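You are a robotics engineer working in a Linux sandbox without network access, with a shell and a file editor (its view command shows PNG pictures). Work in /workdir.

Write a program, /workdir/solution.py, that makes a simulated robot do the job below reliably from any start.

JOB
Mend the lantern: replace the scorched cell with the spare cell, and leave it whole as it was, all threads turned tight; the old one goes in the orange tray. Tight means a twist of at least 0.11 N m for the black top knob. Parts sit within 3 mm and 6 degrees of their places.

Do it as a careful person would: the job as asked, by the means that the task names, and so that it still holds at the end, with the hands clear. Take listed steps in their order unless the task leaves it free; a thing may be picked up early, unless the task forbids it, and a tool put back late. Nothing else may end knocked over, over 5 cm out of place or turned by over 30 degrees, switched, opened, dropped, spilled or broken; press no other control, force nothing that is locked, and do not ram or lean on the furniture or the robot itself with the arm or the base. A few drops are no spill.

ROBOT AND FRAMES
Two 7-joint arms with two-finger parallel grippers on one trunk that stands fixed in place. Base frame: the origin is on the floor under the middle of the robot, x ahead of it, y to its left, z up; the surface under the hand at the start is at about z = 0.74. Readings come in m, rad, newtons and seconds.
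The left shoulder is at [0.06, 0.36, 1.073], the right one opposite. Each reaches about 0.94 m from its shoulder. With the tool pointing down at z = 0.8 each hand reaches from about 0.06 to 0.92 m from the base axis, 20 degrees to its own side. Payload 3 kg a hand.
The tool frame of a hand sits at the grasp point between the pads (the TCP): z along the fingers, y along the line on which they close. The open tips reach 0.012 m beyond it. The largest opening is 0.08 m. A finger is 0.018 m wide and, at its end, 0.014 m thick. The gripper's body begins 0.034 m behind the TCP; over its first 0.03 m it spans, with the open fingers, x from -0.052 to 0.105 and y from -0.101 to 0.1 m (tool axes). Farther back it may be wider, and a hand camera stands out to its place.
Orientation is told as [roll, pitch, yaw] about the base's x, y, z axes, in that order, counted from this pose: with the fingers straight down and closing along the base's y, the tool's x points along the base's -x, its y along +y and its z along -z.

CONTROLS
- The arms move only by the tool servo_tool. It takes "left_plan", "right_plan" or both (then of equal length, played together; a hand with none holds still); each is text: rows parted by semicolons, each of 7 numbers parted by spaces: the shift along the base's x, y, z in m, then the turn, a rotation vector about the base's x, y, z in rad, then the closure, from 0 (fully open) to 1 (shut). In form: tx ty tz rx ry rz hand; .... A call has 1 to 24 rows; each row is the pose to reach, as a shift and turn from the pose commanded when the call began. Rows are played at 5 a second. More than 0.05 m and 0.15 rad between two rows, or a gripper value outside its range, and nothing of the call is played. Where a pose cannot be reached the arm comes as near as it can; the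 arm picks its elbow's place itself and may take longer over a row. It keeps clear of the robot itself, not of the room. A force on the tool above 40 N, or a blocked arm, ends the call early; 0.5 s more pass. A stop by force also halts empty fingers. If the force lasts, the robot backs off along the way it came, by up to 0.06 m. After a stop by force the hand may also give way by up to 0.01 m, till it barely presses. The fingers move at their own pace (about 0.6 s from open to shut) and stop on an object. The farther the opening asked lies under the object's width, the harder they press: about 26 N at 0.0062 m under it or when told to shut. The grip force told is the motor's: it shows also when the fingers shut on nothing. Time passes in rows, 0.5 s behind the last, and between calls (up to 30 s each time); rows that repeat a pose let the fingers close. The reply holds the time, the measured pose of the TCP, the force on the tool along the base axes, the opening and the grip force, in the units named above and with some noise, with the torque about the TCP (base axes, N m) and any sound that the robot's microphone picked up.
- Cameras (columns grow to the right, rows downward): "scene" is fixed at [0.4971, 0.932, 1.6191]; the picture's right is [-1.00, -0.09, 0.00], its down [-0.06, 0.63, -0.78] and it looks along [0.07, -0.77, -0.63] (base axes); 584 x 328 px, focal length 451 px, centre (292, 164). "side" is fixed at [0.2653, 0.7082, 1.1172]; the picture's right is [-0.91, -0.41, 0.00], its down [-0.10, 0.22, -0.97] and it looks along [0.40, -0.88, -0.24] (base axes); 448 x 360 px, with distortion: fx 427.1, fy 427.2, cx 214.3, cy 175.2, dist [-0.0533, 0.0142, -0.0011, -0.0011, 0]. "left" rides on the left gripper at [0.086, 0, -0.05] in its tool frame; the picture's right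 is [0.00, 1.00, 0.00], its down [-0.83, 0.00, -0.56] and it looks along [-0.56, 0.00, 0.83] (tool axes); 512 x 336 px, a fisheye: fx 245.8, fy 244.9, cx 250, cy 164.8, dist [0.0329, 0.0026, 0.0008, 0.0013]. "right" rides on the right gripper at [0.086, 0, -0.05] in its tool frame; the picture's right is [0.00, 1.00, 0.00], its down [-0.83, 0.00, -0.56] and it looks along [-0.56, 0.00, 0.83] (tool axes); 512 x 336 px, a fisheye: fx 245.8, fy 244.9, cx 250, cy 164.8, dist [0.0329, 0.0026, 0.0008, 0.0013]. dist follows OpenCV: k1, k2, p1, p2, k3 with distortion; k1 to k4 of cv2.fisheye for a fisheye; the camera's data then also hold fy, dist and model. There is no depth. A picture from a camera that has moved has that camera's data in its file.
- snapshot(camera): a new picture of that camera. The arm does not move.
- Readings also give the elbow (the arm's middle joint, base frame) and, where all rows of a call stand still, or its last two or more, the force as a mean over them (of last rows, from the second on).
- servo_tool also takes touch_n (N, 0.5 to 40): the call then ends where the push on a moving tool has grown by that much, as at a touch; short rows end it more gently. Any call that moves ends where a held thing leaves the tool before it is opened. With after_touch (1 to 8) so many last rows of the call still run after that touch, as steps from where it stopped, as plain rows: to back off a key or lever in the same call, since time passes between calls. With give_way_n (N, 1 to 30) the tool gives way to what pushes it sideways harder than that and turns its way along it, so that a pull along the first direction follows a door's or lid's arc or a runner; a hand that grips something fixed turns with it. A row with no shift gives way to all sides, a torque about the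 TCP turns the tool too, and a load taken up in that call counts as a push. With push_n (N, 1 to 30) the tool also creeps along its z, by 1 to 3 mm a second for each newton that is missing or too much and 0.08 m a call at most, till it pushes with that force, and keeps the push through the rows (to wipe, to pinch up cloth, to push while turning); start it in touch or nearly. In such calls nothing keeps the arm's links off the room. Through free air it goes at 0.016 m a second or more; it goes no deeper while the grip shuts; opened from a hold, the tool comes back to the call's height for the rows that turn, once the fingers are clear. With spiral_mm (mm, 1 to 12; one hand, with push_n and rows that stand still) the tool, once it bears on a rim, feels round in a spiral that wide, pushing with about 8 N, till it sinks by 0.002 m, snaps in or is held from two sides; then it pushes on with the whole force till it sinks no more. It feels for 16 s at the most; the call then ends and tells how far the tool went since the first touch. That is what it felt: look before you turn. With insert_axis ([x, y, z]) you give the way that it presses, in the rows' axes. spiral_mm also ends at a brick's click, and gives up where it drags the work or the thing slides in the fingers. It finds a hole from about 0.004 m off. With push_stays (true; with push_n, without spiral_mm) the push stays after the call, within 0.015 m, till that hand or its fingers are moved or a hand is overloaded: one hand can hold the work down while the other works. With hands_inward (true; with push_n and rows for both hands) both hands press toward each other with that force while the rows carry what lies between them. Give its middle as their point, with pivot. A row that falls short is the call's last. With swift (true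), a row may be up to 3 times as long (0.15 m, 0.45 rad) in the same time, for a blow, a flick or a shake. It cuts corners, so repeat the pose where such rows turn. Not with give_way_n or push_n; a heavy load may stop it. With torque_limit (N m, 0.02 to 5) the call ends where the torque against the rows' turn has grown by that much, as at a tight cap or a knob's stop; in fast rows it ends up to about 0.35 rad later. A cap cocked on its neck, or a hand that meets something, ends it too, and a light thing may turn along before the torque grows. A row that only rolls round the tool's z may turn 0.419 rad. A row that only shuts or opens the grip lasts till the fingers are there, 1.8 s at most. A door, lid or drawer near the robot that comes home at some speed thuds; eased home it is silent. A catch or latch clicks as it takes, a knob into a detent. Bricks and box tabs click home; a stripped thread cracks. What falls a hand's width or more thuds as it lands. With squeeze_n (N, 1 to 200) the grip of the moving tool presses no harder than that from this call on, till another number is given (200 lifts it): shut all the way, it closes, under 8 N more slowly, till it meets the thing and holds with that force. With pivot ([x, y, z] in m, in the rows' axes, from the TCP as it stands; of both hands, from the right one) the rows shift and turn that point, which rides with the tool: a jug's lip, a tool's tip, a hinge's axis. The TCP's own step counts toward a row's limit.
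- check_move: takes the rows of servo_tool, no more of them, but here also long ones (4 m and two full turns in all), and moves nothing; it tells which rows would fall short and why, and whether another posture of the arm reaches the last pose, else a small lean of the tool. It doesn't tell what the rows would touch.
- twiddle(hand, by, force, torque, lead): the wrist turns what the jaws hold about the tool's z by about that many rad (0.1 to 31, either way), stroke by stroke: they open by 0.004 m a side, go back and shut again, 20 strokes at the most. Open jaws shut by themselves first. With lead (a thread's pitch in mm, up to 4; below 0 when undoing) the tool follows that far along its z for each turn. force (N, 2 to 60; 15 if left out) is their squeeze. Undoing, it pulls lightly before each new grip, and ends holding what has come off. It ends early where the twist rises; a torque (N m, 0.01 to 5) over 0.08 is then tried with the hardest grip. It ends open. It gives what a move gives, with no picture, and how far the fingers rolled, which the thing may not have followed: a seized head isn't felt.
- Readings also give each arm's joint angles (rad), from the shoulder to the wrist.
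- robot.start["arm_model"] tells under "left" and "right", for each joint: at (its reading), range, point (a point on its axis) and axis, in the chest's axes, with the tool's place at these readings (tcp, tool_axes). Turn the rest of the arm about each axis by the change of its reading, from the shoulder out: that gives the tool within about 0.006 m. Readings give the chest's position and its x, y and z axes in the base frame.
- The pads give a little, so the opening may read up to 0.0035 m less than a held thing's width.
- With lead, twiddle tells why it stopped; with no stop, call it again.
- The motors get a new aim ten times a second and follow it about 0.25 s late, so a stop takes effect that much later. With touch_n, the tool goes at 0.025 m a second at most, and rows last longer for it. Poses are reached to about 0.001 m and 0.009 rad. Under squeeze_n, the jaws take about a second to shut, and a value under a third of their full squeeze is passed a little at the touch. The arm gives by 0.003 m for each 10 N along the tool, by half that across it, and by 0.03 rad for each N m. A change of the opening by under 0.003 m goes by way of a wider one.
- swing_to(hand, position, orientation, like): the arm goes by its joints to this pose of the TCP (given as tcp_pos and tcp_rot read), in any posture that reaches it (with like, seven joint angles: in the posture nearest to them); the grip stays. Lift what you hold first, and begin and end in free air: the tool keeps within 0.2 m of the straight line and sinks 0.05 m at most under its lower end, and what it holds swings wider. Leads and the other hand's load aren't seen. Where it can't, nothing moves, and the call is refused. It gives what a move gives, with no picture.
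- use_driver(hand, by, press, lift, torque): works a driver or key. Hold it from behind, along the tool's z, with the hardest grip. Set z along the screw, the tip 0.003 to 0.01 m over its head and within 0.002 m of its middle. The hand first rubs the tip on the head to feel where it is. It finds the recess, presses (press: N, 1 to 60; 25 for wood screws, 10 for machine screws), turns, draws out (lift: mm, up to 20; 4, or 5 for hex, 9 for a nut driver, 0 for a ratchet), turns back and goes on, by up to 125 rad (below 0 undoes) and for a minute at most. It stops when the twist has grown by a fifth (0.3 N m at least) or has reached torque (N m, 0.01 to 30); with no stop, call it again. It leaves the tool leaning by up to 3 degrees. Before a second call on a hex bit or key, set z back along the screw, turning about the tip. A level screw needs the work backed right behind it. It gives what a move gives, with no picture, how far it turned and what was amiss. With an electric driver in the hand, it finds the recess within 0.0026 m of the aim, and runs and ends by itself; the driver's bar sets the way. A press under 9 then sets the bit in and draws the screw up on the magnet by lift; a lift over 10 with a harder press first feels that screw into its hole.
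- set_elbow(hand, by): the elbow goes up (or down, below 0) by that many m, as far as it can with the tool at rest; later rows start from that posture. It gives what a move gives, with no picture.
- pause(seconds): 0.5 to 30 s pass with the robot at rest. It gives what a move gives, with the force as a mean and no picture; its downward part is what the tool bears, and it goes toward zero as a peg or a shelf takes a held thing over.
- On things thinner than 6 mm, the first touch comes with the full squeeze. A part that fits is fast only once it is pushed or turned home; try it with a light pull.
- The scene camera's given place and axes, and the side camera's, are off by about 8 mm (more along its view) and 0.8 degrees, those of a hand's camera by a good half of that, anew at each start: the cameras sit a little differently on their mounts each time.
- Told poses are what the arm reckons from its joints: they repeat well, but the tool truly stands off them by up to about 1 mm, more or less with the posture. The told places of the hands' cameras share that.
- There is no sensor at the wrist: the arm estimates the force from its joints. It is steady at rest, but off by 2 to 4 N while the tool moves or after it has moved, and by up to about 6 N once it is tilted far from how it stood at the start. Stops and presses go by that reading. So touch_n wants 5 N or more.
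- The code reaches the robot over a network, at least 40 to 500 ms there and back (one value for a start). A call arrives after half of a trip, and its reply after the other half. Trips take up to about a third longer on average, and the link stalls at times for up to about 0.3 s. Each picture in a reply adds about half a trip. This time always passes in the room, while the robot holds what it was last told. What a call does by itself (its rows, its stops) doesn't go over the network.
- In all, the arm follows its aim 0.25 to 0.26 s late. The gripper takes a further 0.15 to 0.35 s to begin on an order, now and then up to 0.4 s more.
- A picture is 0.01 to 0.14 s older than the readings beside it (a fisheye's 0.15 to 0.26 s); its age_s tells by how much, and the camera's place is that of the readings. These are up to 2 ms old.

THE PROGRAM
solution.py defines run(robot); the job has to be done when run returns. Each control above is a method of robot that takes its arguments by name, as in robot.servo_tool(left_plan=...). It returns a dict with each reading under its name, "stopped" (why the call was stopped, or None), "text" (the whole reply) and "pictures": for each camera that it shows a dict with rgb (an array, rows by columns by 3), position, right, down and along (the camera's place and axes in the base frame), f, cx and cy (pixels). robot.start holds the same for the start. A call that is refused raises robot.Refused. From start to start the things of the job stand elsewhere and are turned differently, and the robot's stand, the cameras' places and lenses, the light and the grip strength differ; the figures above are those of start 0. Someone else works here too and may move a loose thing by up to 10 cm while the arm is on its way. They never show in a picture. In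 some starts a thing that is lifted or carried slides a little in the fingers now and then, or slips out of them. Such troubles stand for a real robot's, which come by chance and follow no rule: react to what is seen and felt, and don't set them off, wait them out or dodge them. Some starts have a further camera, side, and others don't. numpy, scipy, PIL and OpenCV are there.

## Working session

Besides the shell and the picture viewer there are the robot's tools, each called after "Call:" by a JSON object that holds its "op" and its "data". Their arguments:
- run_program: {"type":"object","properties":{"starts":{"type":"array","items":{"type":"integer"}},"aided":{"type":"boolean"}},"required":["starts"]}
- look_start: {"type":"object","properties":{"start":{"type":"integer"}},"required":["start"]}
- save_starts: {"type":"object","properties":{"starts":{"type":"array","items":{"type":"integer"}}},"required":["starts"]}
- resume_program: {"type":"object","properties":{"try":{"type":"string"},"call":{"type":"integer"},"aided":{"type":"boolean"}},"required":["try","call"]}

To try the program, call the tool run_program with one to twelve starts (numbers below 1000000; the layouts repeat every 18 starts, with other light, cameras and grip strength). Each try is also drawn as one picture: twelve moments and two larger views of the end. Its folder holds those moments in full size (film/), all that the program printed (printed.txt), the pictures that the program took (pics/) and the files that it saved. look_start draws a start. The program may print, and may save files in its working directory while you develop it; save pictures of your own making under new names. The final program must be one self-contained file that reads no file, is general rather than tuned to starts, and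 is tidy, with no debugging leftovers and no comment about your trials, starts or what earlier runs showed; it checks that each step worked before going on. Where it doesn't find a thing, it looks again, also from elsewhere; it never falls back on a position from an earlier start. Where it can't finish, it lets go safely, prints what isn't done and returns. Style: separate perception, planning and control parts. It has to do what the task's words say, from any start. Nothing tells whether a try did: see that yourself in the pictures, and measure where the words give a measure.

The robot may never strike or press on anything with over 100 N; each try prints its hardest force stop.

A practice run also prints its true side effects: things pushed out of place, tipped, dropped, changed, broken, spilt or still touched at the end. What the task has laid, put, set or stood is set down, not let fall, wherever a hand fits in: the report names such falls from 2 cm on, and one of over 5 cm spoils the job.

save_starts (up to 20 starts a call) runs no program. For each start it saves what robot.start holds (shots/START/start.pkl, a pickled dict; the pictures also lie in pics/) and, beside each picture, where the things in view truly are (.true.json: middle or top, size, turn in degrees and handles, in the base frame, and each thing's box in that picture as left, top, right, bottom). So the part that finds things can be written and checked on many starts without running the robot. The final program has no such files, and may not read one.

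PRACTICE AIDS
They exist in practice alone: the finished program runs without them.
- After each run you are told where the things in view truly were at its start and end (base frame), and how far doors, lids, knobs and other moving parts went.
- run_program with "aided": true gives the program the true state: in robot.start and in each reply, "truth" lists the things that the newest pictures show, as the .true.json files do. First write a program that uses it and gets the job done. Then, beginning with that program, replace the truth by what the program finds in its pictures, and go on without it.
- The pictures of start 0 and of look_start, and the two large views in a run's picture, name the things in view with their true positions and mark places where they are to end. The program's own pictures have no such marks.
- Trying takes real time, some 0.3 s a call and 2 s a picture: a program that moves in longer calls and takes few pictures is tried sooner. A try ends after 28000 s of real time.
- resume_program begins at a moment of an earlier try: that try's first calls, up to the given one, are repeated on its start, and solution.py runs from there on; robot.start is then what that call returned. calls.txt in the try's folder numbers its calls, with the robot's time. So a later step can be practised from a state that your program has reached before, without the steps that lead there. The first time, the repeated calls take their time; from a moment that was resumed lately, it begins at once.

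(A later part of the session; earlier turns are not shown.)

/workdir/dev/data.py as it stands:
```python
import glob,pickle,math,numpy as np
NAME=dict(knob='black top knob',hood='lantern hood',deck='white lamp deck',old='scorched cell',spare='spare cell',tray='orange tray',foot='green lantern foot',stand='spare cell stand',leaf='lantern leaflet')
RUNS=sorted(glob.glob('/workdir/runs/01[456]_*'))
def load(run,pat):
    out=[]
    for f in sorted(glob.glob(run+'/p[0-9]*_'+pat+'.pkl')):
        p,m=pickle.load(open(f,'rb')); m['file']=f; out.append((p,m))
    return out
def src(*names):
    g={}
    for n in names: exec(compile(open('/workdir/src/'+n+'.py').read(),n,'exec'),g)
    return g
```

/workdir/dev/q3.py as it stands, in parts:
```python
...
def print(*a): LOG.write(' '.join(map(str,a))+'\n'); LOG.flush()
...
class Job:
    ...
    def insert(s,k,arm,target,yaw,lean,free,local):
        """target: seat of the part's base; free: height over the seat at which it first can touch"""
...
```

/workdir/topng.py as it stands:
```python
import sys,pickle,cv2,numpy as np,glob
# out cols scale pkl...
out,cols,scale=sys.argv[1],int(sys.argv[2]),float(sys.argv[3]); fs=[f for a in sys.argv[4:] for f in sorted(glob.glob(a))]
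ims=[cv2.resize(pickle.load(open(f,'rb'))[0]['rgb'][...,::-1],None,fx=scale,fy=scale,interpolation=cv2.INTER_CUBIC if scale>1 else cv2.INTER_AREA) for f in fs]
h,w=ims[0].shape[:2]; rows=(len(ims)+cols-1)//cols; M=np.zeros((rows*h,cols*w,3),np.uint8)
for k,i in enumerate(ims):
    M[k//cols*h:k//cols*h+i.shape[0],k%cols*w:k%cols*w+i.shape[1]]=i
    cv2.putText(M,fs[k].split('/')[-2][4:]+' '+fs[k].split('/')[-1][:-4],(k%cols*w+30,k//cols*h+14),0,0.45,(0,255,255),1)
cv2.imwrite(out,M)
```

```bash
cd /workdir && python3 topng.py v/m.png 5 0.7 'runs/016_start15/p00[128]*' 'runs/016_start15/p01[0457]*' 'runs/016_start15/p02[1478]*' 'runs/016_start15/p03[0124689]*' 'runs/016_start15/p04[0457]*' 'runs/016_start15/p052*' 'runs/016_start15/p05[89]*' && cat runs/016_start15/log.txt | cut -c1-220 | tail -75
```

```text
t170 c69 p027 deck_lifted w=0.0214 F=[ 0.4  1.2 -0.7]  deck [0.62, -0.257, 0.913] yaw -83.0 tilt 0 inhand [0.7 0.2 7.3] foot [ 0.6212 -0.2578] yaw -83.0
t174 c71 p028 deck_carried w=0.0214 F=[-0.9  1.9  0.5]  deck [0.559, -0.061, 0.777] yaw -83.0 tilt 0 inhand [ 0.8 -0.2  6.5]
   touch True 0.00019999999999997797
   MOVED white lamp deck [0.559, -0.061, 0.777] [0.559, -0.061, 0.757] -83.0
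t179 c74 p029 deck_parked w=0.0502 F=[ 0.4  1.  -0.2]  deck [0.559, -0.061, 0.757] yaw -83.0 tilt 0 inhand [ 0.3 -1.3 57. ]
t184 c76 p030 cells w=0.0502 F=[ 0.1  1.4 -1. ]  old [0.605, -0.26, 0.786] yaw -83.0 tilt 0 inhand [ 46.4  -2.1 144. ] foot [ 0.6212 -0.2578] yaw -83.0
SCORCHED at 270.72686123112305 az 187.72686123112305
t189 c79 p031 old_hover w=0.0322 F=[-0.3 -0.3  0.2]  old [0.605, -0.26, 0.786] yaw -83.0 tilt 0 inhand [12.9 -0.  75. ] foot [ 0.6212 -0.2578] yaw -83.0
t194 c84 p032 old_around w=0.0322 F=[-2.7 -2.5  1.1]  old [0.605, -0.26, 0.786] yaw -83.0 tilt 0 inhand [ 8.   1.  16.3]
t195 c85 p033 old_gripped w=0.0174 F=[-2.2 -1.2 -0.7]  old [0.605, -0.26, 0.787] yaw -83.0 tilt 1 inhand [ 7.6  0.5 15.6]
t197 c86 p034 old_lifted w=0.0174 F=[-0.7 -0.4 -2.1]  old [0.605, -0.26, 0.831] yaw -83.0 tilt 0 inhand [ 7.9  0.2 16.1] foot [ 0.6212 -0.2578] yaw -83.0
t202 c89 p035 tray_look w=0.0174 F=[-1.  -0.7 -1.5]  old [0.688, -0.265, 0.964] yaw -82.0 tilt 35 inhand [ 8.4 -0.4 15.6] tray [0.813, -0.246, 0.754] yaw -83.0 tilt 0 inhand [-1.178e+02  2.000e-01  2.257e+02]
t213 c92 p036 tray_over w=0.0174 F=[-0.3  0.1 -1. ]  old [0.811, -0.246, 0.864] yaw 98.0 tilt 70 inhand [ 8.7 -0.2 15.4] tray [0.813, -0.246, 0.754] yaw -83.0 tilt 0 inhand [-52.8   0.3 106.6]
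   touch stopped in row 10 (right hand): the force on the tool changed by as much as was asked; the commanded pose now lies on the row's line, as far along as the tool got [ 0.7954 -0.2491  0.7707]
t217 c94 p037 tray_down w=0.0174 F=[-0.3 -0.3 -0.8]  old [0.811, -0.247, 0.763] yaw 98.0 tilt 71 inhand [ 8.4  0.2 15.4]
   MOVED scorched cell [0.811, -0.247, 0.763] [0.814, -0.247, 0.753] 98.0
t220 c96 p038 tray_done w=0.0304 F=[ 0.2 -1.  -0.4]  old [0.814, -0.247, 0.753] yaw 98.0 tilt 90 inhand [-53.6   1.4 108. ]
t235 c101 p039 overview w=0.0304 F=[ 2.6  0.3 -1.3]  foot [ 0.6212 -0.2578] yaw -83.0
az spare (np.float64(0.019632936694486555), np.float64(0.023123595198475216), np.float64(3.839724354387525))
t241 c103 p040 spare_hover w=0.0505 F=[ 0.4 -0.2 -1.7]  spare [0.651, -0.385, 0.772] yaw 28.0 tilt 0 inhand [12.5 -0.8 75.4] foot [ 0.6212 -0.2578] yaw -83.0
t246 c108 p041 spare_around w=0.0505 F=[-2.6  0.7  0.4]  spare [0.651, -0.385, 0.772] yaw 28.0 tilt 0 inhand [ 7.7  0.2 16.2]
t247 c109 p042 spare_gripped w=0.0174 F=[-2.8  1.3  0.7]  spare [0.651, -0.385, 0.773] yaw 28.0 tilt 1 inhand [ 7.2  0.2 15.5]
t248 c110 p043 spare_lifted w=0.0174 F=[ 1.1 -0.3 -1.2]  spare [0.652, -0.385, 0.813] yaw 28.0 tilt 0 inhand [ 7.1 -0.6 15.9]
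t255 c113 p044 spare_near w=0.0174 F=[-1.   0.2 -0.8]  spare [0.575, -0.264, 0.831] yaw -6.0 tilt 0 inhand [ 6.8  0.1 16.1] foot [ 0.6212 -0.2578] yaw -83.0
t256 c114 p045 spare_over w=0.0174 F=[-1.  -0.8 -1. ]  spare [0.605, -0.259, 0.822] yaw -6.0 tilt 0 inhand [ 7.1  0.2 16.6] foot [ 0.6212 -0.2578] yaw -83.0
   align [[-0.7, -0.9, -3.5], [-0.7, 0.1, -0.7], [0.5, 0.0, 0.5]]
   insert spare (0, 0) True h -0.4 xy [0.3 0.1] [ 0.1 -2.5  0. ]
t262 c118 p046 spare_in w=0.0174 F=[ 0.1 -2.5  0. ]  spare [0.604, -0.26, 0.787] yaw -6.0 tilt 1 inhand [ 6.9  0.3 15.7] foot [ 0.6212 -0.2578] yaw -83.0
t266 c121 p047 spare_left w=0.0304 F=[-0.6 -0.9 -1.1]  spare [0.604, -0.26, 0.786] yaw -6.0 tilt 0 inhand [10.7  0.3 87.8] foot [ 0.6212 -0.2578] yaw -83.0
t272 c124 p048 deck_hover w=0.0800 F=[0.8 2.5 0.5]  deck [0.559, -0.061, 0.757] yaw -83.0 tilt 0 inhand [ 0.1 -0.5 57.3] foot [ 0.6212 -0.2578] yaw -83.0
t274 c126 p049 deck_around w=0.0499 F=[0.1 1.4 0.2]  deck [0.559, -0.061, 0.757] yaw -83.0 tilt 0 inhand [-0.3 -0.2  7.6]
t276 c127 p050 deck_gripped w=0.0214 F=[0.6 1.  0. ]  deck [0.559, -0.061, 0.757] yaw -83.0 tilt 0 inhand [-0.3 -0.1  7.6]
t278 c128 p051 deck_lifted2 w=0.0214 F=[0.1 0.3 1.3]  deck [0.56, -0.061, 0.787] yaw -83.0 tilt 1 inhand [-1.  -0.2  7.2]
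t283 c131 p052 deck_over w=0.0214 F=[0.9 0.1 1. ]  deck [0.622, -0.257, 0.896] yaw -82.0 tilt 1 inhand [-1.   0.2  7.2] foot [ 0.6212 -0.2578] yaw -83.0
   align [[-0.8, -0.8, -4.0], [-0.7, -0.3, 0.0], [0.6, 0.1, -0.1]]
   insert deck (0, 0) True h 0.6 xy [0.8 0.1] [-1.4  2.   0.8]
t291 c135 p053 deck_in w=0.0214 F=[-1.4  2.   0.8]  deck [0.622, -0.258, 0.836] yaw -82.0 tilt 1 inhand [-1.  -0.   7.8] foot [ 0.6212 -0.2578] yaw -83.0
t293 c137 p054 deck_on w=0.0502 F=[0.4 1.9 1. ]  deck [0.621, -0.258, 0.836] yaw -83.0 tilt 0 inhand [-0.2  0.1 83.1] foot [ 0.6212 -0.2578] yaw -83.0
t298 c140 p055 hood_hover w=0.0800 F=[ 0.1  0.4 -0.4]  hood [0.7, -0.081, 0.795] yaw -83.0 tilt 0 inhand [ 0.1  1.  90.7] foot [ 0.6212 -0.2578] yaw -83.0
t303 c144 p056 hood_around w=0.0750 F=[ 0.1  0.4 -0.6]  hood [0.7, -0.081, 0.795] yaw -83.0 tilt 0 inhand [ 0.3 -0.2 39.4]
t305 c145 p057 hood_gripped w=0.0512 F=[-0.4  1.1 -0.1]  hood [0.7, -0.081, 0.795] yaw -83.0 tilt 0 inhand [ 0.3 -0.3 39.7]
t306 c146 p058 hood_lifted2 w=0.0512 F=[ 0.   2.1 -1.5]  hood [0.7, -0.08, 0.825] yaw -83.0 tilt 0 inhand [-0.1  0.2 39.7]
t312 c149 p059 hood_over w=0.0512 F=[ 0.6  1.8 -0.2]  hood [0.621, -0.258, 0.935] yaw -83.0 tilt 0 inhand [ 0.6 -0.2 39.4] foot [ 0.6212 -0.2578] yaw -83.0
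t313 c150 p060 hood_over2 w=0.0512 F=[-1.1  1.5  0.9]  hood [0.621, -0.258, 0.835] yaw -83.0 tilt 0 inhand [ 0.8 -0.2 39.8] foot [ 0.6212 -0.2578] yaw -83.0
   align [[-0.0, 0.2, -2.4], [0.2, -0.0, -0.4]]
   insert hood (0, 0) True h 0.4 xy [-0.2 -0.5] [-0.2  1.5 -0.4]
t317 c152 p061 hood_in w=0.0512 F=[-0.2  1.5 -0.4]  hood [0.622, -0.258, 0.809] yaw -83.0 tilt 0 inhand [-0.3  0.1 39.8] foot [ 0.6212 -0.2578] yaw -83.0
t320 c154 p062 hood_on w=0.0753 F=[ 0.6  1.1 -0.2]  hood [0.622, -0.258, 0.809] yaw -83.0 tilt 0 inhand [ -0.5  -0.5 111. ] foot [ 0.6212 -0.2578] yaw -83.0
t325 c157 p063 knob_hover w=0.0800 F=[0.5 1.2 1.1]  knob [0.48, -0.16, 0.75] yaw -61.0 tilt 0 inhand [-0.1 -0.1 54.7] foot [ 0.6212 -0.2578] yaw -83.0
t331 c162 p064 knob_around w=0.0499 F=[-0.2  1.9  0.6]  knob [0.48, -0.16, 0.75] yaw -61.0 tilt 0 inhand [0.2 0.9 5. ]
t332 c163 p065 knob_gripped w=0.0279 F=[-1.   1.2 -0.3]  knob [0.48, -0.16, 0.75] yaw -61.0 tilt 0 inhand [ 0.3 -0.   5.6]
t334 c164 p066 knob_lifted2 w=0.0279 F=[ 0.2  1.7 -0.5]  knob [0.48, -0.161, 0.78] yaw -61.0 tilt 0 inhand [-0.3 -0.3  4.8]
t344 c168 p067 knob_over w=0.0279 F=[ 0.1  0.3 -0.3]  knob [0.621, -0.258, 0.889] yaw 87.0 tilt 1 inhand [-0.1 -0.1  5.3] foot [ 0.6212 -0.2578] yaw -83.0
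   align [[0.2, 0.2, -4.0], [0.1, -0.0, 0.1]]
   insert knob (0, 0) True h 5.6 xy [ 0.2 -0.3] [-0.9  2.   2. ]
t347 c170 p068 knob_in w=0.0279 F=[-0.9  2.   2. ]  knob [0.622, -0.258, 0.88] yaw 87.0 tilt 0 inhand [ 0.4 -0.5  4.9] foot [ 0.6212 -0.2588] yaw -83.0
t353 c171 p069 on0 w=0.0400 F=[-1.3  1.4 -0.6]  knob [0.621, -0.258, 0.879] yaw -125.0 tilt 0 inhand [0.2 0.5 5.8] foot [ 0.6212 -0.2588] yaw -83.0
t370 c179 p070 on2 w=0.0397 F=[0.3 1.  0.6]  knob [0.621, -0.259, 0.878] yaw 170.0 tilt 0 inhand [1.1 1.6 6.4] foot [ 0.6207 -0.2589] yaw -84.0
t387 c186 p071 on4 w=0.0394 F=[-0.1  1.1 -0.6]  knob [0.621, -0.259, 0.877] yaw 104.0 tilt 0 inhand [0.2 0.1 5. ] foot [ 0.6207 -0.2589] yaw -84.0
t399 c188 p072 on6 w=0.0406 F=[ 0.6  0.5 -0.9]  knob [0.621, -0.259, 0.876] yaw 39.0 tilt 0 inhand [-0.3 -0.1  5.6] foot [ 0.6207 -0.2589] yaw -84.0
t412 c190 p073 on8 w=0.0394 F=[1.1 0.5 0.1]  knob [0.621, -0.259, 0.875] yaw -25.0 tilt 0 inhand [-0.1 -0.6  5.1] foot [ 0.6217 -0.2589] yaw -84.0
   A False -0.6980120000039993 [0.1  0.11 0.16] [-1.9  4.4  5.6]
t424 c196 p074 A0 w=0.0276 F=[-1.9  4.4  5.6]  knob [0.622, -0.259, 0.874] yaw 147.0 tilt 0 inhand [-0.8  0.4  5.6] foot [ 0.6213 -0.2589] yaw -85.0
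   STOPPED stopped in row 11 (right hand): the torque grew by the amount asked; the commanded pose is now the measured one [ 0.6217 -0.2591  0.8789]
   A True 1.1569939999859997 [ 0.15  0.1  -0.1 ] [-1.2  0.7 -0.9]
t442 c204 p075 A1 w=0.0279 F=[-1.2  0.7 -0.9]  knob [0.622, -0.259, 0.874] yaw 63.0 tilt 0 inhand [-0.2 -0.2  4.9] foot [ 0.6216 -0.2587] yaw -82.0
t451 c210 p076 B w=0.0397 F=[ 1.6  2.3 -0.6]  knob [0.622, -0.259, 0.874] yaw 63.0 tilt 0 inhand [ 0.1 -1.2  5.4] foot [ 0.6216 -0.2587] yaw -82.0
   B 2.487 [-0.15  0.32  0.11] [0.5 0.4 3.5]
t454 c213 p077 tight0 w=0.0279 F=[0.5 0.4 3.5]  knob [0.622, -0.259, 0.874] yaw 56.0 tilt 0 inhand [ 0.1 -0.4  5.5] foot [ 0.6217 -0.2599] yaw -84.0
   B 2.365 [ 0.12 -0.09  0.27] [-0.9 -0.5  3.4]
t456 c214 p078 tight1 w=0.0279 F=[-0.9 -0.5  3.4]  knob [0.622, -0.259, 0.874] yaw 49.0 tilt 0 inhand [ 0.  -0.6  5.4] foot [ 0.6218 -0.2599] yaw -86.0
   B 2.248 [0.05 0.23 0.24] [ 0.7 -0.4  2.5]
t458 c215 p079 tight2 w=0.0279 F=[ 0.7 -0.4  2.5]  knob [0.621, -0.259, 0.874] yaw 43.0 tilt 0 inhand [-0.5  0.1  5.4] foot [ 0.621 -0.259] yaw -90.0
t460 c217 p080 done w=0.0598 F=[0.2 0.3 0. ]  knob [0.621, -0.259, 0.874] yaw 42.0 tilt 0 inhand [-0.8 -0.1 63.9] foot [ 0.621 -0.259] yaw -90.0
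t467 c219 p081 end w=0.0598 F=[-0.9  1.1 -1.4] 
```

View /workdir/v/m.png

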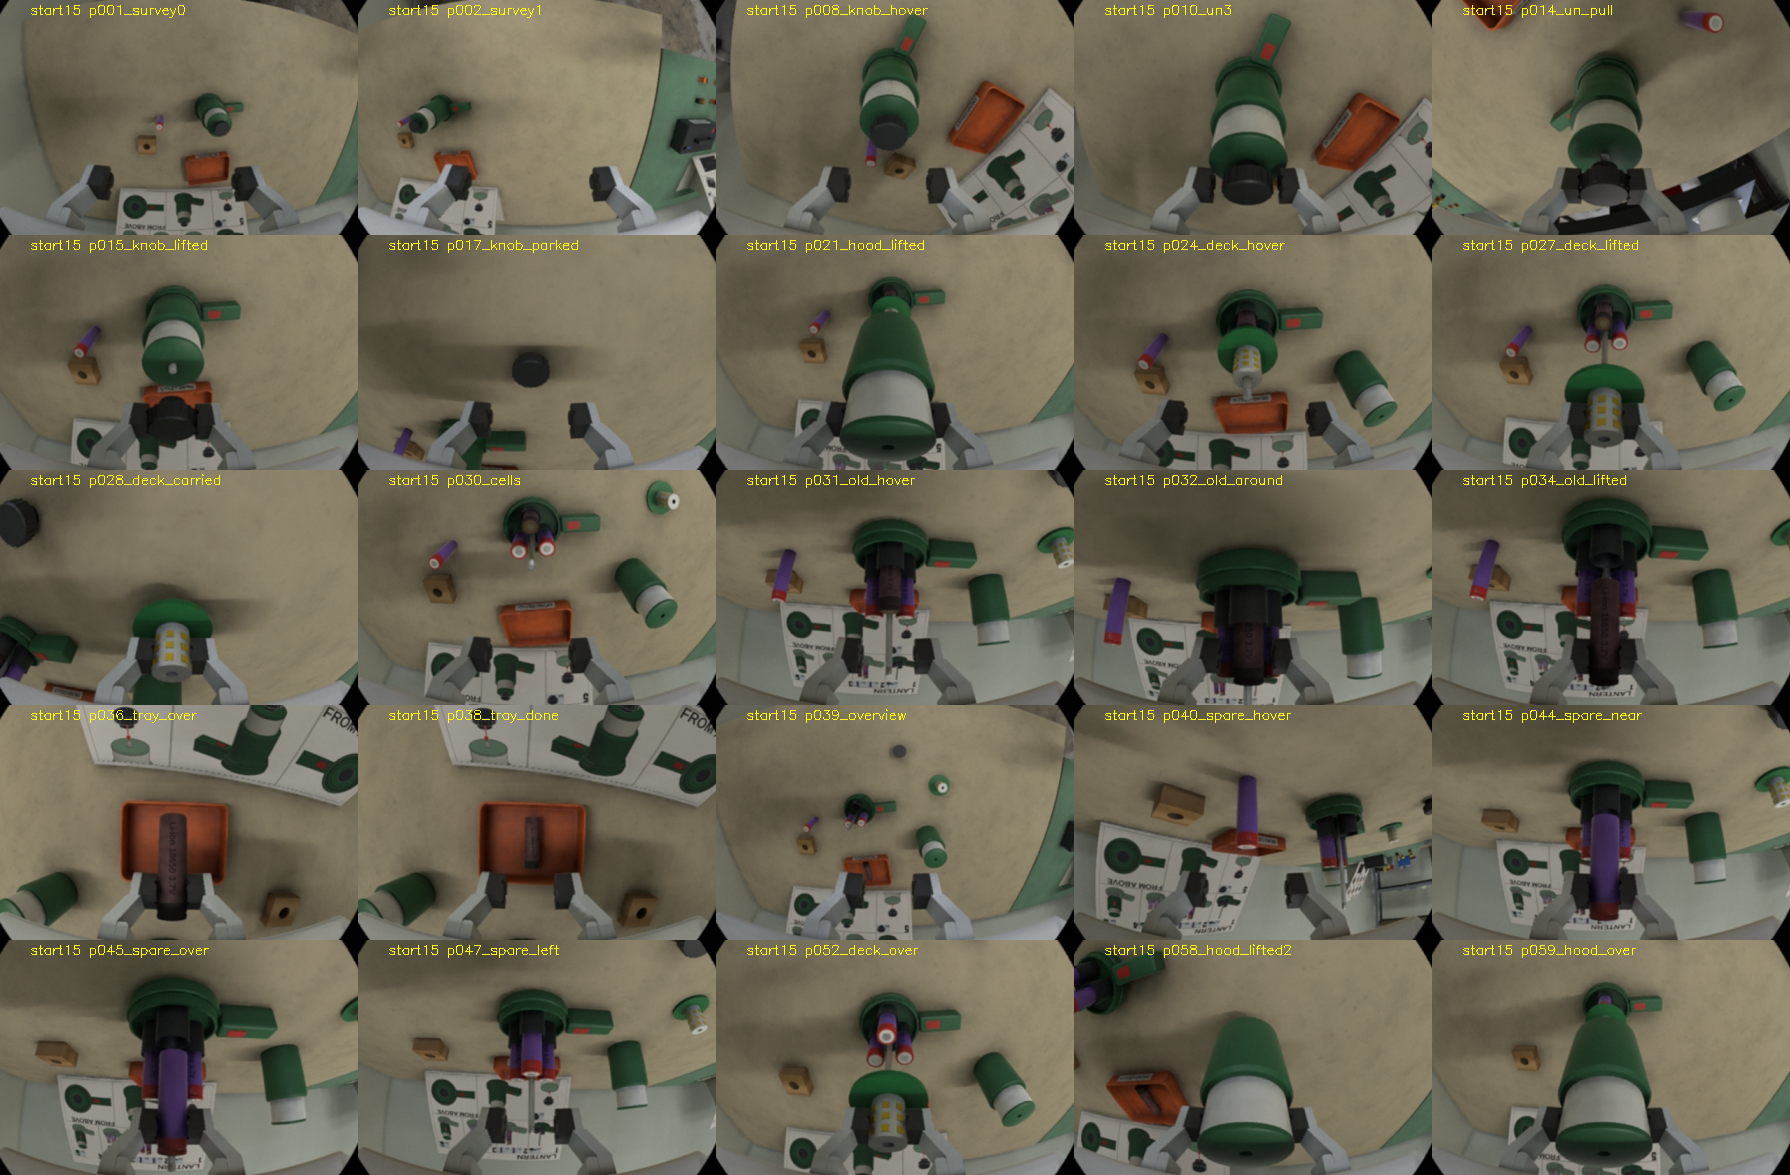

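```bash
cd /workdir && for r in runs/01[456]_*; do echo "== $r $(tail -1 $r/log.txt | cut -c1-60)"; grep -h -E "DROPPED|left the tool|^STOP|REACH" $r/log.txt | cut -c1-230; grep -h "lost1" $r/log.txt | cut -c1-520; grep -h MOVED $r/log.txt | python3 -c "
import sys,re,numpy as np
for l in sys.stdin:
    a=[eval(x) for x in re.findall(r'\[[^\]]*\]',l)]
    d=np.subtract(a[1],a[0])
    if np.hypot(*d[:2])>0.02: print(l.strip())
"; done
```

```text
== runs/014_start0 
== runs/014_start9 
== runs/015_start1 
== runs/015_start10 
== runs/015_start11 
== runs/015_start12 
== runs/015_start13 
== runs/015_start14 
== runs/015_start2 
== runs/015_start3 
== runs/015_start4 
== runs/015_start6 
== runs/015_start7 
== runs/015_start8 
== runs/016_start14 STOP dropped
   REACH [ 0.5475 -0.2972  0.8151]
   REACH [ 0.5504 -0.2961  0.8048]
   REACH [ 0.5523 -0.2966  0.7914]
DROPPED at deck_lifted2 [ 0.4796 -0.2001  0.7933]  deck [0.48, -0.2, 0.757] yaw -22.0 tilt 0 inhand [-0.5 -0.1 36.3]
   STOPPED stopped in row 1 (right hand): the held thing left the tool; the commanded pose is now the measured one [ 0.4796 -0.2001  0.7936]
STOP dropped
t298 c134 p053 lost1 w=0.0796 F=[ 1.3 -0.8  0.3]  knob [0.54, -0.06, 0.75] yaw 1.0 tilt 0 inhand [-141.5  139.4   44.2] hood [0.621, -0.441, 0.795] yaw -27.0 tilt 0 inhand [-220.3 -241.9   -2.1] deck [0.48, -0.2, 0.757] yaw -22.0 tilt 0 inhand [-80.6  -0.2  36.6] old unseen spare [0.673, -0.181, 0.786] yaw -107.0 tilt 0 inhand [-273.8   17.7    8. ] foot [ 0.681  -0.1662] yaw -28.0
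== runs/016_start15 t467 c219 p081 end w=0.0598 F=[-0.9  1.1 -1.4] 
== runs/016_start16 t454 c228 p082 end w=0.0599 F=[0.6 0.2 0.4] 
MOVED copper link [0.505, 0.55, 0.745] [0.505, 0.66, 0.745] -90.0
MOVED copper link [0.505, 0.66, 0.745] [0.505, 0.55, 0.745] -90.0
MOVED copper link [0.505, 0.55, 0.745] [0.505, 0.66, 0.745] -90.0
MOVED copper link [0.505, 0.55, 0.745] [0.505, 0.66, 0.745] -90.0
MOVED copper link [0.505, 0.66, 0.745] [0.505, 0.55, 0.745] -90.0
MOVED copper link [0.505, 0.66, 0.745] [0.505, 0.55, 0.745] -90.0
MOVED copper link [0.505, 0.66, 0.745] [0.505, 0.55, 0.745] -90.0
MOVED copper link [0.505, 0.55, 0.745] [0.505, 0.66, 0.745] -90.0
MOVED copper link [0.505, 0.66, 0.745] [0.505, 0.55, 0.745] -90.0
== runs/016_start17 t496 c234 p088 end w=0.0596 F=[0.4 0.7 0.7] 
== runs/016_start18 STOP dropped
   REACH [ 0.481  -0.2391  0.8121]
DROPPED at tray_look [0.7153 0.2015 0.9799]  old [0.741, 0.195, 0.749] yaw -85.0 tilt 90 inhand [-25.6   0.8 231. ] tray [0.83, 0.174, 0.754] yaw -90.0 tilt 0 inhand [-117.     1.   226.4]
   STOPPED stopped in row 1 (left hand): the held thing left the tool; the commanded pose is now the measured one [0.7153 0.2014 0.98  ]
STOP dropped
t253 c111 p043 lost1 w=0.0792 F=[ 1.1  1.6 -1.3]  knob [0.599, -0.279, 0.75] yaw -118.0 tilt 0 inhand [ -74.  -477.   230.1] hood [0.501, 0.1, 0.795] yaw -139.0 tilt 0 inhand [ 108.4 -130.6  185.1] deck [0.52, -0.359, 0.757] yaw -139.0 tilt 0 inhand [ -15.5 -573.   222.7] old [0.741, 0.195, 0.749] yaw -85.0 tilt 90 inhand [-103.2   16.9  232.2] spare [0.67, 0.0, 0.772] yaw -13.0 tilt 0 inhand [ -79.  -189.1  208.7] foot [ 0.5444 -0.1131] yaw -139.0
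== runs/016_start19 t480 c217 p080 end w=0.0602 F=[-0.6 -1.1  0. ] 
   REACH [ 0.7941 -0.1464  0.9382]
== runs/016_start20 t500 c236 p089 end w=0.0605 F=[0.5 0.4 0.1] 
== runs/016_start21 t543 c230 p085 end w=0.0603 F=[-1.4  0.6  0.7] 
== runs/016_start25 t476 c226 p079 end w=0.0602 F=[ 0.7  0.9 -0.2] 
== runs/016_start4 STOP dropped
   STOPPED stopped in row 3 (right hand): the held thing left the tool; the commanded pose is now the measured one [ 0.5996 -0.3612  0.8646]
DROPPED at hood_lifted2 [ 0.5996 -0.3612  0.8646]  hood [0.599, -0.362, 0.795] yaw -106.0 tilt 0 inhand [ 0.5 -0.7 69.6]
STOP dropped
t359 c156 p066 lost1 w=0.0799 F=[-1.   0.3  1. ]  knob [0.54, -0.06, 0.75] yaw -92.0 tilt 0 inhand [-20.  301.4 228.9] hood [0.599, -0.362, 0.795] yaw -106.0 tilt 0 inhand [-79.7  -0.7 185.3] deck [0.681, -0.158, 0.836] yaw -112.0 tilt 0 inhand [-161.4  203.3  143.6] old [0.832, 0.174, 0.753] yaw 77.0 tilt 90 inhand [-311.6  535.9  225.6] spare [0.665, -0.154, 0.786] yaw 148.0 tilt 0 inhand [-145.3  207.5  193.6] foot [ 0.681  -0.1587] yaw -108.0
== runs/016_start5 t513 c237 p080 end w=0.0598 F=[ 1.1 -1.3 -1.3] 
== runs/016_start6 STOP dropped
   STOPPED stopped in row 10 (left hand): the held thing left the tool; the commanded pose is now the measured one [0.6866 0.118  0.9778]
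DROPPED at tray_look [0.6866 0.118  0.9778]  old [0.596, 0.04, 0.749] yaw -13.0 tilt 90 inhand [ 87.4 -97.2 222.6] tray [0.83, 0.124, 0.754] yaw -90.0 tilt 0 inhand [-116.5   44.6  234.8]
STOP dropped
t256 c110 p043 lost1 w=0.0795 F=[1.  1.1 0.8]  knob [0.56, -0.18, 0.75] yaw -129.0 tilt 0 inhand [ -32.1 -299.9  228.8] hood [0.5, 0.079, 0.795] yaw -161.0 tilt 0 inhand [ 92.5 -65.1 184.1] deck [0.639, -0.24, 0.757] yaw -160.0 tilt 0 inhand [-123.9 -337.6  221.7] old [0.596, 0.04, 0.749] yaw -13.0 tilt 90 inhand [-10.4 -78.1 229.9] spare [0.659, -0.384, 0.772] yaw 90.0 tilt 0 inhand [-180.2 -471.6  206.5] foot [ 0.6734 -0.0425] yaw -161.0tail: cannot open 'runs/014_start0/log.txt' for reading: No such file or directory
grep: runs/014_start0/log.txt: No such file or directory
grep: runs/014_start0/log.txt: No such file or directory
grep: runs/014_start0/log.txt: No such file or directory
tail: cannot open 'runs/014_start9/log.txt' for reading: No such file or directory
grep: runs/014_start9/log.txt: No such file or directory
grep: runs/014_start9/log.txt: No such file or directory
grep: runs/014_start9/log.txt: No such file or directory
tail: cannot open 'runs/015_start1/log.txt' for reading: No such file or directory
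grep: runs/015_start1/log.txt: No such file or directory
grep: runs/015_start1/log.txt: No such file or directory
grep: runs/015_start1/log.txt: No such file or directory
tail: cannot open 'runs/015_start10/log.txt' for reading: No such file or directory
grep: runs/015_start10/log.txt: No such file or directory
grep: runs/015_start10/log.txt: No such file or directory
grep: runs/015_start10/log.txt: No such file or directory
tail: cannot open 'runs/015_start11/log.txt' for reading: No such file or directory
grep: runs/015_start11/log.txt: No such file or directory
grep: runs/015_start11/log.txt: No such file or directory
grep: runs/015_start11/log.txt: No such file or directory
tail: cannot open 'runs/015_start12/log.txt' for reading: No such file or directory
grep: runs/015_start12/log.txt: No such file or directory
grep: runs/015_start12/log.txt: No such file or directory
grep: runs/015_start12/log.txt: No such file or directory
tail: cannot open 'runs/015_start13/log.txt' for reading: No such file or directory
grep: runs/015_start13/log.txt: No such file or directory
grep: runs/015_start13/log.txt: No such file or directory
grep: runs/015_start13/log.txt: No such file or directory
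tail: cannot open 'runs/015_start14/log.txt' for reading: No such file or directory
grep: runs/015_start14/log.txt: No such file or directory
grep: runs/015_start14/log.txt: No such file or directory
grep: runs/015_start14/log.txt: No such file or directory
tail: cannot open 'runs/015_start2/log.txt' for reading: No such file or directory
grep: runs/015_start2/log.txt: No such file or directory
grep: runs/015_start2/log.txt: No such file or directory
grep: runs/015_start2/log.txt: No such file or directory
tail: cannot open 'runs/015_start3/log.txt' for reading: No such file or directory
grep: runs/015_start3/log.txt: No such file or directory
grep: runs/015_start3/log.txt: No such file or directory
grep: runs/015_start3/log.txt: No such file or directory
tail: cannot open 'runs/015_start4/log.txt' for reading: No such file or directory
grep: runs/015_start4/log.txt: No such file or directory
grep: runs/015_start4/log.txt: No such file or directory
grep: runs/015_start4/log.txt: No such file or directory
tail: cannot open 'runs/015_start6/log.txt' for reading: No such file or directory
grep: runs/015_start6/log.txt: No such file or directory
grep: runs/015_start6/log.txt: No such file or directory
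grep: runs/015_start6/log.txt: No such file or directory
tail: cannot open 'runs/015_start7/log.txt' for reading: No such file or directory
grep: runs/015_start7/log.txt: No such file or directory
grep: runs/015_start7/log.txt: No such file or directory
grep: runs/015_start7/log.txt: No such file or directory
tail: cannot open 'runs/015_start8/log.txt' for reading: No such file or directory
grep: runs/015_start8/log.txt: No such file or directory
grep: runs/015_start8/log.txt: No such file or directory
grep: runs/015_start8/log.txt: No such file or directory
```

```bash
cd /workdir && python3 - <<'E'
import sys; sys.path.insert(0,'dev')
from data import *
seen=set()
for r in RUNS:
    s=int(r.split('start')[1])%18
    if s in seen: continue
    seen.add(s)
    A=load(r,'calib4')[0][1]['all']
    print(s,' '.join('%s %s %s'%(k,A[NAME[k]]['centre'][:2],A[NAME[k]]['yaw']) for k in('foot','spare','stand','tray','leaf') if NAME[k] in A), [k for k in A if k not in NAME.values()])
E
cat runs/016_start14/printed.txt | head -20; tail -12 runs/016_start14/calls.txt | cut -c1-250
```

```text
0 foot [0.567, -0.096] -142.0 spare [0.67, 0.0] -13.0 stand [0.73, -0.276] -90.0 tray [0.83, 0.174] -90.0 leaf [0.917, -0.163] -102.0 ['scrap']
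9 foot [0.792, -0.139] -59.0 spare [0.823, -0.388] 135.0 stand [0.73, -0.376] -90.0 tray [0.83, 0.074] -90.0 leaf [0.988, -0.307] -90.0 ['scrap', 'copper link', 'black terminal lug']
1 foot [0.796, -0.133] -75.0 spare [0.577, -0.268] 146.0 stand [0.78, -0.276] -90.0 tray [0.822, 0.036] -12.0 leaf [1.043, -0.092] -85.0 ['scrap']
10 foot [0.675, -0.201] -101.0 spare [0.762, -0.278] -125.0 stand [0.73, -0.476] -90.0 tray [0.83, -0.026] -90.0 leaf [0.938, -0.352] -84.0 ['scrap', 'copper link', 'black terminal lug']
11 foot [0.668, -0.003] -93.0 spare [0.718, -0.109] -9.0 stand [0.73, -0.276] -90.0 tray [0.83, 0.174] -90.0 leaf [0.927, -0.131] -86.0 ['scrap']
12 foot [0.636, -0.143] -68.0 spare [0.781, -0.258] -94.0 stand [0.78, -0.376] -90.0 tray [0.865, -0.095] 179.0 leaf [1.05, -0.207] -88.0 ['scrap', 'copper link']
13 foot [0.736, -0.012] -56.0 spare [0.759, -0.19] 156.0 stand [0.73, -0.276] -90.0 tray [0.83, 0.174] -90.0 leaf [0.982, -0.129] -82.0 ['scrap']
14 foot [0.658, -0.155] -27.0 spare [0.554, -0.297] -169.0 stand [0.73, -0.376] -90.0 tray [0.83, 0.074] -90.0 leaf [0.927, -0.336] -94.0 ['scrap', 'copper link', 'black terminal lug']
2 foot [0.72, -0.119] -125.0 spare [0.794, -0.264] -63.0 stand [0.798, -0.304] -108.0 tray [0.83, 0.174] -90.0 leaf [0.98, -0.15] -92.0 ['scrap']
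3 foot [0.726, -0.144] -146.0 spare [0.833, -0.19] -65.0 stand [0.78, -0.426] -90.0 tray [0.88, 0.024] -90.0 leaf [1.036, -0.269] -90.0 ['scrap', 'copper link', 'black terminal lug']
4 foot [0.693, -0.132] -113.0 spare [0.805, -0.141] 96.0 stand [0.73, -0.276] -90.0 tray [0.83, 0.174] -90.0 leaf [0.953, -0.219] -83.0 ['scrap']
6 foot [0.699, -0.035] -169.0 spare [0.659, -0.384] 90.0 stand [0.73, -0.326] -90.0 tray [0.83, 0.124] -90.0 leaf [0.988, -0.208] -93.0 ['scrap']
7 foot [0.761, -0.098] -104.0 spare [0.757, -0.262] 178.0 stand [0.73, -0.376] -90.0 tray [0.83, 0.074] -90.0 leaf [1.006, -0.237] -88.0 ['scrap', 'copper link', 'black terminal lug']
8 foot [0.764, -0.18] -76.0 spare [0.758, -0.308] -165.0 stand [0.796, -0.315] -123.0 tray [0.83, 0.024] -90.0 leaf [0.979, -0.287] -80.0 ['scrap', 'copper link', 'black terminal lug']
15 foot [0.618, -0.232] -86.0 spare [0.651, -0.385] 28.0 stand [0.73, -0.426] -90.0 tray [0.813, -0.246] -83.0 leaf [1.005, -0.323] -88.0 ['scrap', 'copper link', 'black terminal lug']
16 foot [0.66, -0.302] -61.0 spare [0.696, -0.148] 129.0 stand [0.73, -0.476] -90.0 tray [0.83, -0.026] -90.0 leaf [0.927, -0.376] -106.0 ['scrap', 'copper link', 'black terminal lug']
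17 foot [0.706, -0.174] -69.0 spare [0.779, -0.284] 62.0 stand [0.73, -0.376] -90.0 tray [0.83, 0.074] -90.0 leaf [0.945, -0.271] -87.0 ['scrap', 'copper link', 'black terminal lug']
5 foot [0.724, -0.094] -141.0 spare [0.748, -0.474] 117.0 stand [0.73, -0.376] -90.0 tray [0.83, 0.074] -90.0 leaf [0.938, -0.276] -95.0 ['scrap', 'copper link', 'black terminal lug']
180 290.1 s servo_tool
181 290.9 s servo_tool
182 291.1 s snapshot
183 293.1 s servo_tool
184 293.3 s snapshot
185 294.6 s servo_tool
186 294.8 s snapshot
187 295.7 s servo_tool
188 296.8 s servo_tool
189 297.0 s snapshot
190 298.5 s servo_tool
191 298.7 s snapshot
```

```bash
cd /workdir && for r in runs/01[45]_*; do echo "== $r $(tail -1 $r/printed.txt | cut -c1-60)"; grep -h -E "DROPPED|left the tool|^STOP" $r/printed.txt | cut -c1-200;  done 2>&1 | head -50; for r in runs/01[456]_*; do cat $r/printed.txt $r/log.txt 2>/dev/null | grep -h MOVED | grep -v -E "copper|lug" | python3 -c "
import sys,re,numpy as np
for l in sys.stdin:
    a=[eval(x) for x in re.findall(r'\[[^\]]*\]',l)]
    d=np.subtract(a[1],a[0])
    if np.hypot(*d[:2])>0.02: print('$r',l.strip())
"; done; cat dev/slides.py | head -30
```

```text
== runs/014_start0 t481 c241 p103 end w=0.0602 F=[ 1.   0.8 -2. ] 
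== runs/014_start9 t454 c226 p097 end w=0.0597 F=[-0.8 -1.2  2.4] 
== runs/015_start1 t545 c239 p089 end w=0.0603 F=[ 1.3 -1.8  1.5] 
== runs/015_start10 t576 c259 p089 end w=0.0598 F=[ 0.  -0.1 -0.9] 
== runs/015_start11 t676 c283 p095 end w=0.0602 F=[-0.1 -0.5 -0.3] 
== runs/015_start12 t480 c244 p089 end w=0.0599 F=[ 0.2 -0.3  1.5] 
== runs/015_start13 t580 c267 p095 end w=0.0600 F=[ 2.8 -0.5 -0.6] 
== runs/015_start14 STOP dropped
DROPPED at spare_lifted [ 0.5495 -0.2969  0.8375]  spare [0.554, -0.299, 0.772] yaw -171.0 tilt 0 inhand [33.8 -1.8 56.3]
   STOPPED stopped in row 1 (right hand): the held thing left the tool; the commanded pose is now the measured one [ 0.5495 -0.297   0.8376]
STOP dropped
== runs/015_start2 t508 c269 p095 end w=0.0598 F=[0.3 2.5 0.7] 
== runs/015_start3 t545 c258 p095 end w=0.0605 F=[ 0.5 -0.2 -0.5] 
== runs/015_start4 STOP dropped
   STOPPED stopped in row 14 (left hand): the held thing left the tool; the commanded pose is now the measured one [0.7046 0.192  0.9798]
DROPPED at tray_look [0.7046 0.192  0.9798]  old [0.682, 0.105, 0.749] yaw -74.0 tilt 90 inhand [  6.5 -89.9 230.7] tray [0.83, 0.174, 0.754] yaw -90.0 tilt 0 inhand [-121.4   11.8  228.4]
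STOP dropped
== runs/015_start6 STOP dropped
   STOPPED stopped in row 16 (left hand): the held thing left the tool; the commanded pose is now the measured one [0.7115 0.1612 0.9805]
DROPPED at tray_over [0.8068 0.1307 0.8716]  old [0.59, 0.129, 0.749] yaw 105.0 tilt 90 inhand [-238.8   64.   -30.5] tray [0.83, 0.124, 0.754] yaw -90.0 tilt 0 inhand [-53.2  -0.5 107.6]
STOP dropped
== runs/015_start7 t565 c245 p089 end w=0.0596 F=[-1.4  0.2  0.8] 
== runs/015_start8 t539 c261 p089 end w=0.0599 F=[0.5 0.4 0.2] 
runs/014_start0 MOVED spare cell [0.67, -0.001, 0.813] [0.513, -0.078, 0.832] -10.0
runs/014_start0 MOVED spare cell [0.513, -0.078, 0.832] [0.533, -0.1, 0.823] -10.0
runs/014_start9 MOVED spare cell [0.823, -0.388, 0.813] [0.77, -0.189, 0.831] 129.0
runs/014_start9 MOVED spare cell [0.77, -0.189, 0.831] [0.794, -0.171, 0.822] 129.0
runs/015_start12 MOVED scorched cell [0.873, -0.091, 0.83] [0.893, -0.074, 0.753] 106.0
import re,glob,sys
import numpy as np
for d in sorted(glob.glob('runs/01[456]_*')):
    f=d+'/log.txt'
    try: L=open(f).read().split('\n')
    except: L=open(d+'/printed.txt').read().split('\n')
    out=[];cur=None
    for l in L:
        m=re.match(r't(\d+) c\d+ p\d+ (\w+) w=([\d.]+).*?inhand \[([^\]]*)\]',l)
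        if not m: continue
        name=m.group(2); k=name.split('_')[0]
        try: v=np.array([float(x) for x in m.group(4).split()])
        except: continue
        if name.endswith('gripped') or name=='un_last': cur=v; continue
        if cur is not None and any(name.endswith(e) for e in('lifted','carried','lifted2','_over','near','look','pull','over2')):
            if np.linalg.norm(v-cur)>2.2: out.append('%s t%s %s'%(name,m.group(1),(v-cur).round(1)))
            cur=v
    print(d[5:],out)
```

```bash
cd /workdir && python3 - <<'E'
import sys; sys.path.insert(0,'dev')
from data import *
for r in RUNS:
    last={}
    for p,m in load(r,'*'):
        t=m['truth']; t=t['things'] if isinstance(t,dict) else t
        for a in t:
            n=a['name']
            if n not in NAME.values(): continue
            c=np.array(a['centre'])
            k=[k for k in NAME if NAME[k]==n][0]
            low=c[2]-{'knob':.75,'hood':.795,'deck':.757,'spare':.772,'old':.772}.get(k,c[2])<.002
            if k in last and last[k][2] and low and np.linalg.norm(c-last[k][0])>.02 and (k not in('foot',)): print(r[-11:],k,last[k][0],last[k][1],'->',c,m['file'].split('/')[-1],m['pos'].round(2))
            last[k]=(c,m['file'].split('/')[-1],low)
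E
```

```text
/014_start0 old [0.721 0.194 0.771] p049_tray_down.pkl -> [0.706 0.206 0.749] p050_tray_done.pkl [0.72 0.2  0.8 ]
/014_start9 hood [0.66  0.04  0.795] p059_deck_on.pkl -> [0.7   0.124 0.795] p060_hood_hover.pkl [0.66 0.04 0.89]
```

```bash
cd /workdir && grep -n -B3 -A3 REACH runs/016_start19/log.txt | cut -c1-200; grep -h -E "hood_lifted |hood_over " runs/016_start19/log.txt runs/014_start9/printed.txt runs/015_start1/printed.txt | cut -c1-200; grep -c REACH runs/01[45]*/printed.txt; grep -h -A1 REACH runs/014_start9/printed.txt runs/015_start1/printed.txt | cut -c1-170; grep -h CHECK runs/016_start19/log.txt | cut -c1-700
```

```text
1-t4 c2 p001 survey0 w=0.0801 F=[-0.1  1.2 -1. ]  foot [ 0.8027 -0.1581] yaw -75.0
2-t8 c3 p002 survey1 w=0.0801 F=[-0.7  0.1 -0.8]  foot [ 0.8027 -0.1581] yaw -75.0
3-t12 c4 p003 calib0 w=0.0801 F=[ 0.1 -0.1 -0.3]  foot [ 0.8027 -0.1581] yaw -75.0
4:   REACH [ 0.7941 -0.1464  0.9382]
5-t14 c5 p004 calib1 w=0.0801 F=[-0.2 -1.  -0.5]  foot [ 0.8027 -0.1581] yaw -75.0
6-t17 c6 p005 calib2 w=0.0801 F=[ 0.6  0.6 -0.2]  foot [ 0.8027 -0.1581] yaw -75.0
7-t20 c7 p006 calib3 w=0.0801 F=[-0.1  0.3 -0.7]  foot [ 0.8027 -0.1581] yaw -75.0
t152 c58 p021 hood_lifted w=0.0512 F=[-0.3  1.2 -1.6]  hood [0.805, -0.162, 0.946] yaw -69.0 tilt 0 inhand [-0.4 -0.3 39.6] foot [ 0.8047 -0.1621] yaw -68.0
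t320 c146 p059 hood_over w=0.0510 F=[-0.2  0.2 -1.6]  hood [0.804, -0.163, 0.934] yaw -69.0 tilt 1 inhand [ 0.4 -1.2 40.9] foot [ 0.8047 -0.1621] yaw -68.0
t146 c58 p027 hood_lifted w=0.0515 F=[-1.1 -2.  -1.4]  hood [0.808, -0.162, 0.945] yaw -55.0 tilt 0 inhand [ 1.  -0.2 40.2] foot [ 0.8079 -0.1613] yaw -55.0
t305 c151 p064 hood_over w=0.0517 F=[ 0.2 -1.8 -0.3]  hood [0.81, -0.161, 0.935] yaw -58.0 tilt 0 inhand [-1.2  0.2 39.3] foot [ 0.8089 -0.1613] yaw -55.0
t161 c53 p021 hood_lifted w=0.0506 F=[ 0.8  0.2 -0.5]  hood [0.805, -0.159, 0.945] yaw -71.0 tilt 0 inhand [ 0.2  0.  39.9] foot [ 0.8045 -0.1586] yaw -71.0
t343 c138 p058 hood_over w=0.0506 F=[ 1.  -0.7  0.2]  hood [0.805, -0.159, 0.934] yaw -71.0 tilt 0 inhand [-0.5  0.1 40. ] foot [ 0.8045 -0.1586] yaw -71.0
runs/014_start0/printed.txt:5
runs/014_start9/printed.txt:2
runs/015_start1/printed.txt:27
runs/015_start10/printed.txt:25
runs/015_start11/printed.txt:26
runs/015_start12/printed.txt:25
runs/015_start13/printed.txt:28
runs/015_start14/printed.txt:0
runs/015_start2/printed.txt:24
runs/015_start3/printed.txt:25
runs/015_start4/printed.txt:0
runs/015_start6/printed.txt:0
runs/015_start7/printed.txt:26
runs/015_start8/printed.txt:26
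   REACH [ 0.7969 -0.1483  0.9388]
t15 c5 p004 calib1 w=0.0800 F=[ 0.9 -1.1 -0.3]  foot [ 0.8054 -0.1613] yaw -59.0
--
   REACH [0.6983 0.1232 0.9658]
t305 c151 p064 hood_over w=0.0517 F=[ 0.2 -1.8 -0.3]  hood [0.81, -0.161, 0.935] yaw -58.0 tilt 0 inhand [-1.2  0.2 39.3] foot [ 0.8089 -0.1613] yaw -55.0
--
   REACH [ 0.7949 -0.1465  0.9387]
t17 c5 p004 calib1 w=0.0799 F=[0.  0.2 0.8]  foot [ 0.8027 -0.1581] yaw -75.0
--
   REACH [ 0.8028 -0.1615  0.8766]
   REACH [ 0.8044 -0.1615  0.8796]
   A False 4.052185307179586 [-0.01 -0.09  0.05] [-0.3  0.9  7.3]
--
   REACH [ 0.8041 -0.1618  0.8765]
   REACH [ 0.8035 -0.1617  0.8798]
   A False 4.0541973071835855 [0.04 0.18 0.02] [-1.3 -0.7  8.7]
--
   REACH [ 0.8035 -0.1617  0.8767]
   REACH [ 0.8036 -0.1617  0.8798]
   A False 4.054205307292918 [0.07 0.12 0.04] [-0.1 -0.3  6.2]
--
   REACH [ 0.8038 -0.1622  0.8765]
t514 c217 p077 B w=0.0403 F=[ 0.7 -0.3 -0.2]  knob [0.804, -0.162, 0.874] yaw 156.0 tilt 0 inhand [-1.1  0.8  5.8] foot [ 0.8038 -0.1613] yaw -77.0
   REACH [ 0.8037 -0.1615  0.8795]
   B 4.054171307275253 [-0.12  0.03  0.01] [ 0.  -0.8  2.6]
--
   REACH [ 0.8037 -0.1615  0.8795]
   B 4.054171307275253 [-0.1   0.02 -0.01] [-0.1 -0.5  3.1]
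--
   REACH [ 0.8037 -0.1615  0.8795]
   B 4.054171307275253 [-0.06  0.01 -0.03] [ 0.2 -0.3  2.8]
--
   REACH [ 0.8037 -0.1615  0.8795]
   B 4.054171307275253 [-0.08  0.01 -0.03] [-0.2 -0.5  3.1]
--
   REACH [ 0.8038 -0.1615  0.8795]
   B 4.054171307275253 [-0.09  0.   -0.03] [-0.2 -0.4  3.2]
--
   REACH [ 0.8038 -0.1615  0.8795]
   B 4.054171307275253 [-0.07  0.02 -0.02] [ 0.  -0.5  3. ]
--
   REACH [ 0.8038 -0.1615  0.8795]
   B 4.054171307275253 [-0.07  0.01 -0.01] [-0.1 -0.4  3.1]
--
   REACH [ 0.8038 -0.1615  0.8795]
   B 4.054171307275253 [-0.07  0.01  0.  ] [ 0.  -0.4  3.1]
--
   REACH [ 0.8038 -0.1615  0.8795]
   B 4.054171307275253 [-0.06  0.01  0.01] [ 0.2 -0.6  2.9]
--
   REACH [ 0.8038 -0.1615  0.8795]
   B 4.054171307275253 [-0.06  0.01 -0.02] [ 0.3 -0.5  3. ]
--
   REACH [ 0.8031 -0.1582  0.9181]
t535 c231 p088 done w=0.0603 F=[1.3 0.4 0.3]  knob [0.804, -0.162, 0.874] yaw 156.0 tilt 0 inhand [-2.8  2.9 44.1] foot [ 0.8038 -0.1613] yaw -77.0
   REACH [ 0.7997 -0.1581  0.9187]
   REACH [ 0.7984 -0.1568  0.9187]
   REACH [ 0.7964 -0.1563  0.9189]
   REACH [ 0.7943 -0.1558  0.92  ]
   REACH [ 0.7924 -0.1542  0.92  ]
   REACH [ 0.7902 -0.1525  0.9207]
   REACH [ 0.7886 -0.1506  0.9203]
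   REACH [ 0.7864 -0.1494  0.9208]
t545 c239 p089 end w=0.0603 F=[ 1.3 -1.8  1.5] 
CHECK {'stopped': None, 'text': 'right hand would fall short: row 2, 3 (row 2: the arm is stretched; short by 0.467 m and 0.0 rad; another posture of the arm reaches the last pose)', 'right hand would fall short': 'row 2, 3 (row 2: the arm is stretched; short by 0.467 m and 0.0 rad; another posture of the arm reaches the last pose)', 'pictures': {}}
CHECK {'stopped': None, 'text': 'right hand would fall short: row 2 (row 2: joint 7 at its end (1 is at the shoulder); short by 0.0 m and 0.785 rad; another posture of the arm reaches the last pose)', 'right hand would fall short': 'row 2 (row 2: joint 7 at its end (1 is at the shoulder); short by 0.0 m and 0.785 rad; another posture of the arm reaches the last pose)', 'pictures': {}}
CHECK {'stopped': None, 'text': 'every row is in reach', 'every row is in reach': '', 'pictures': {}}
```

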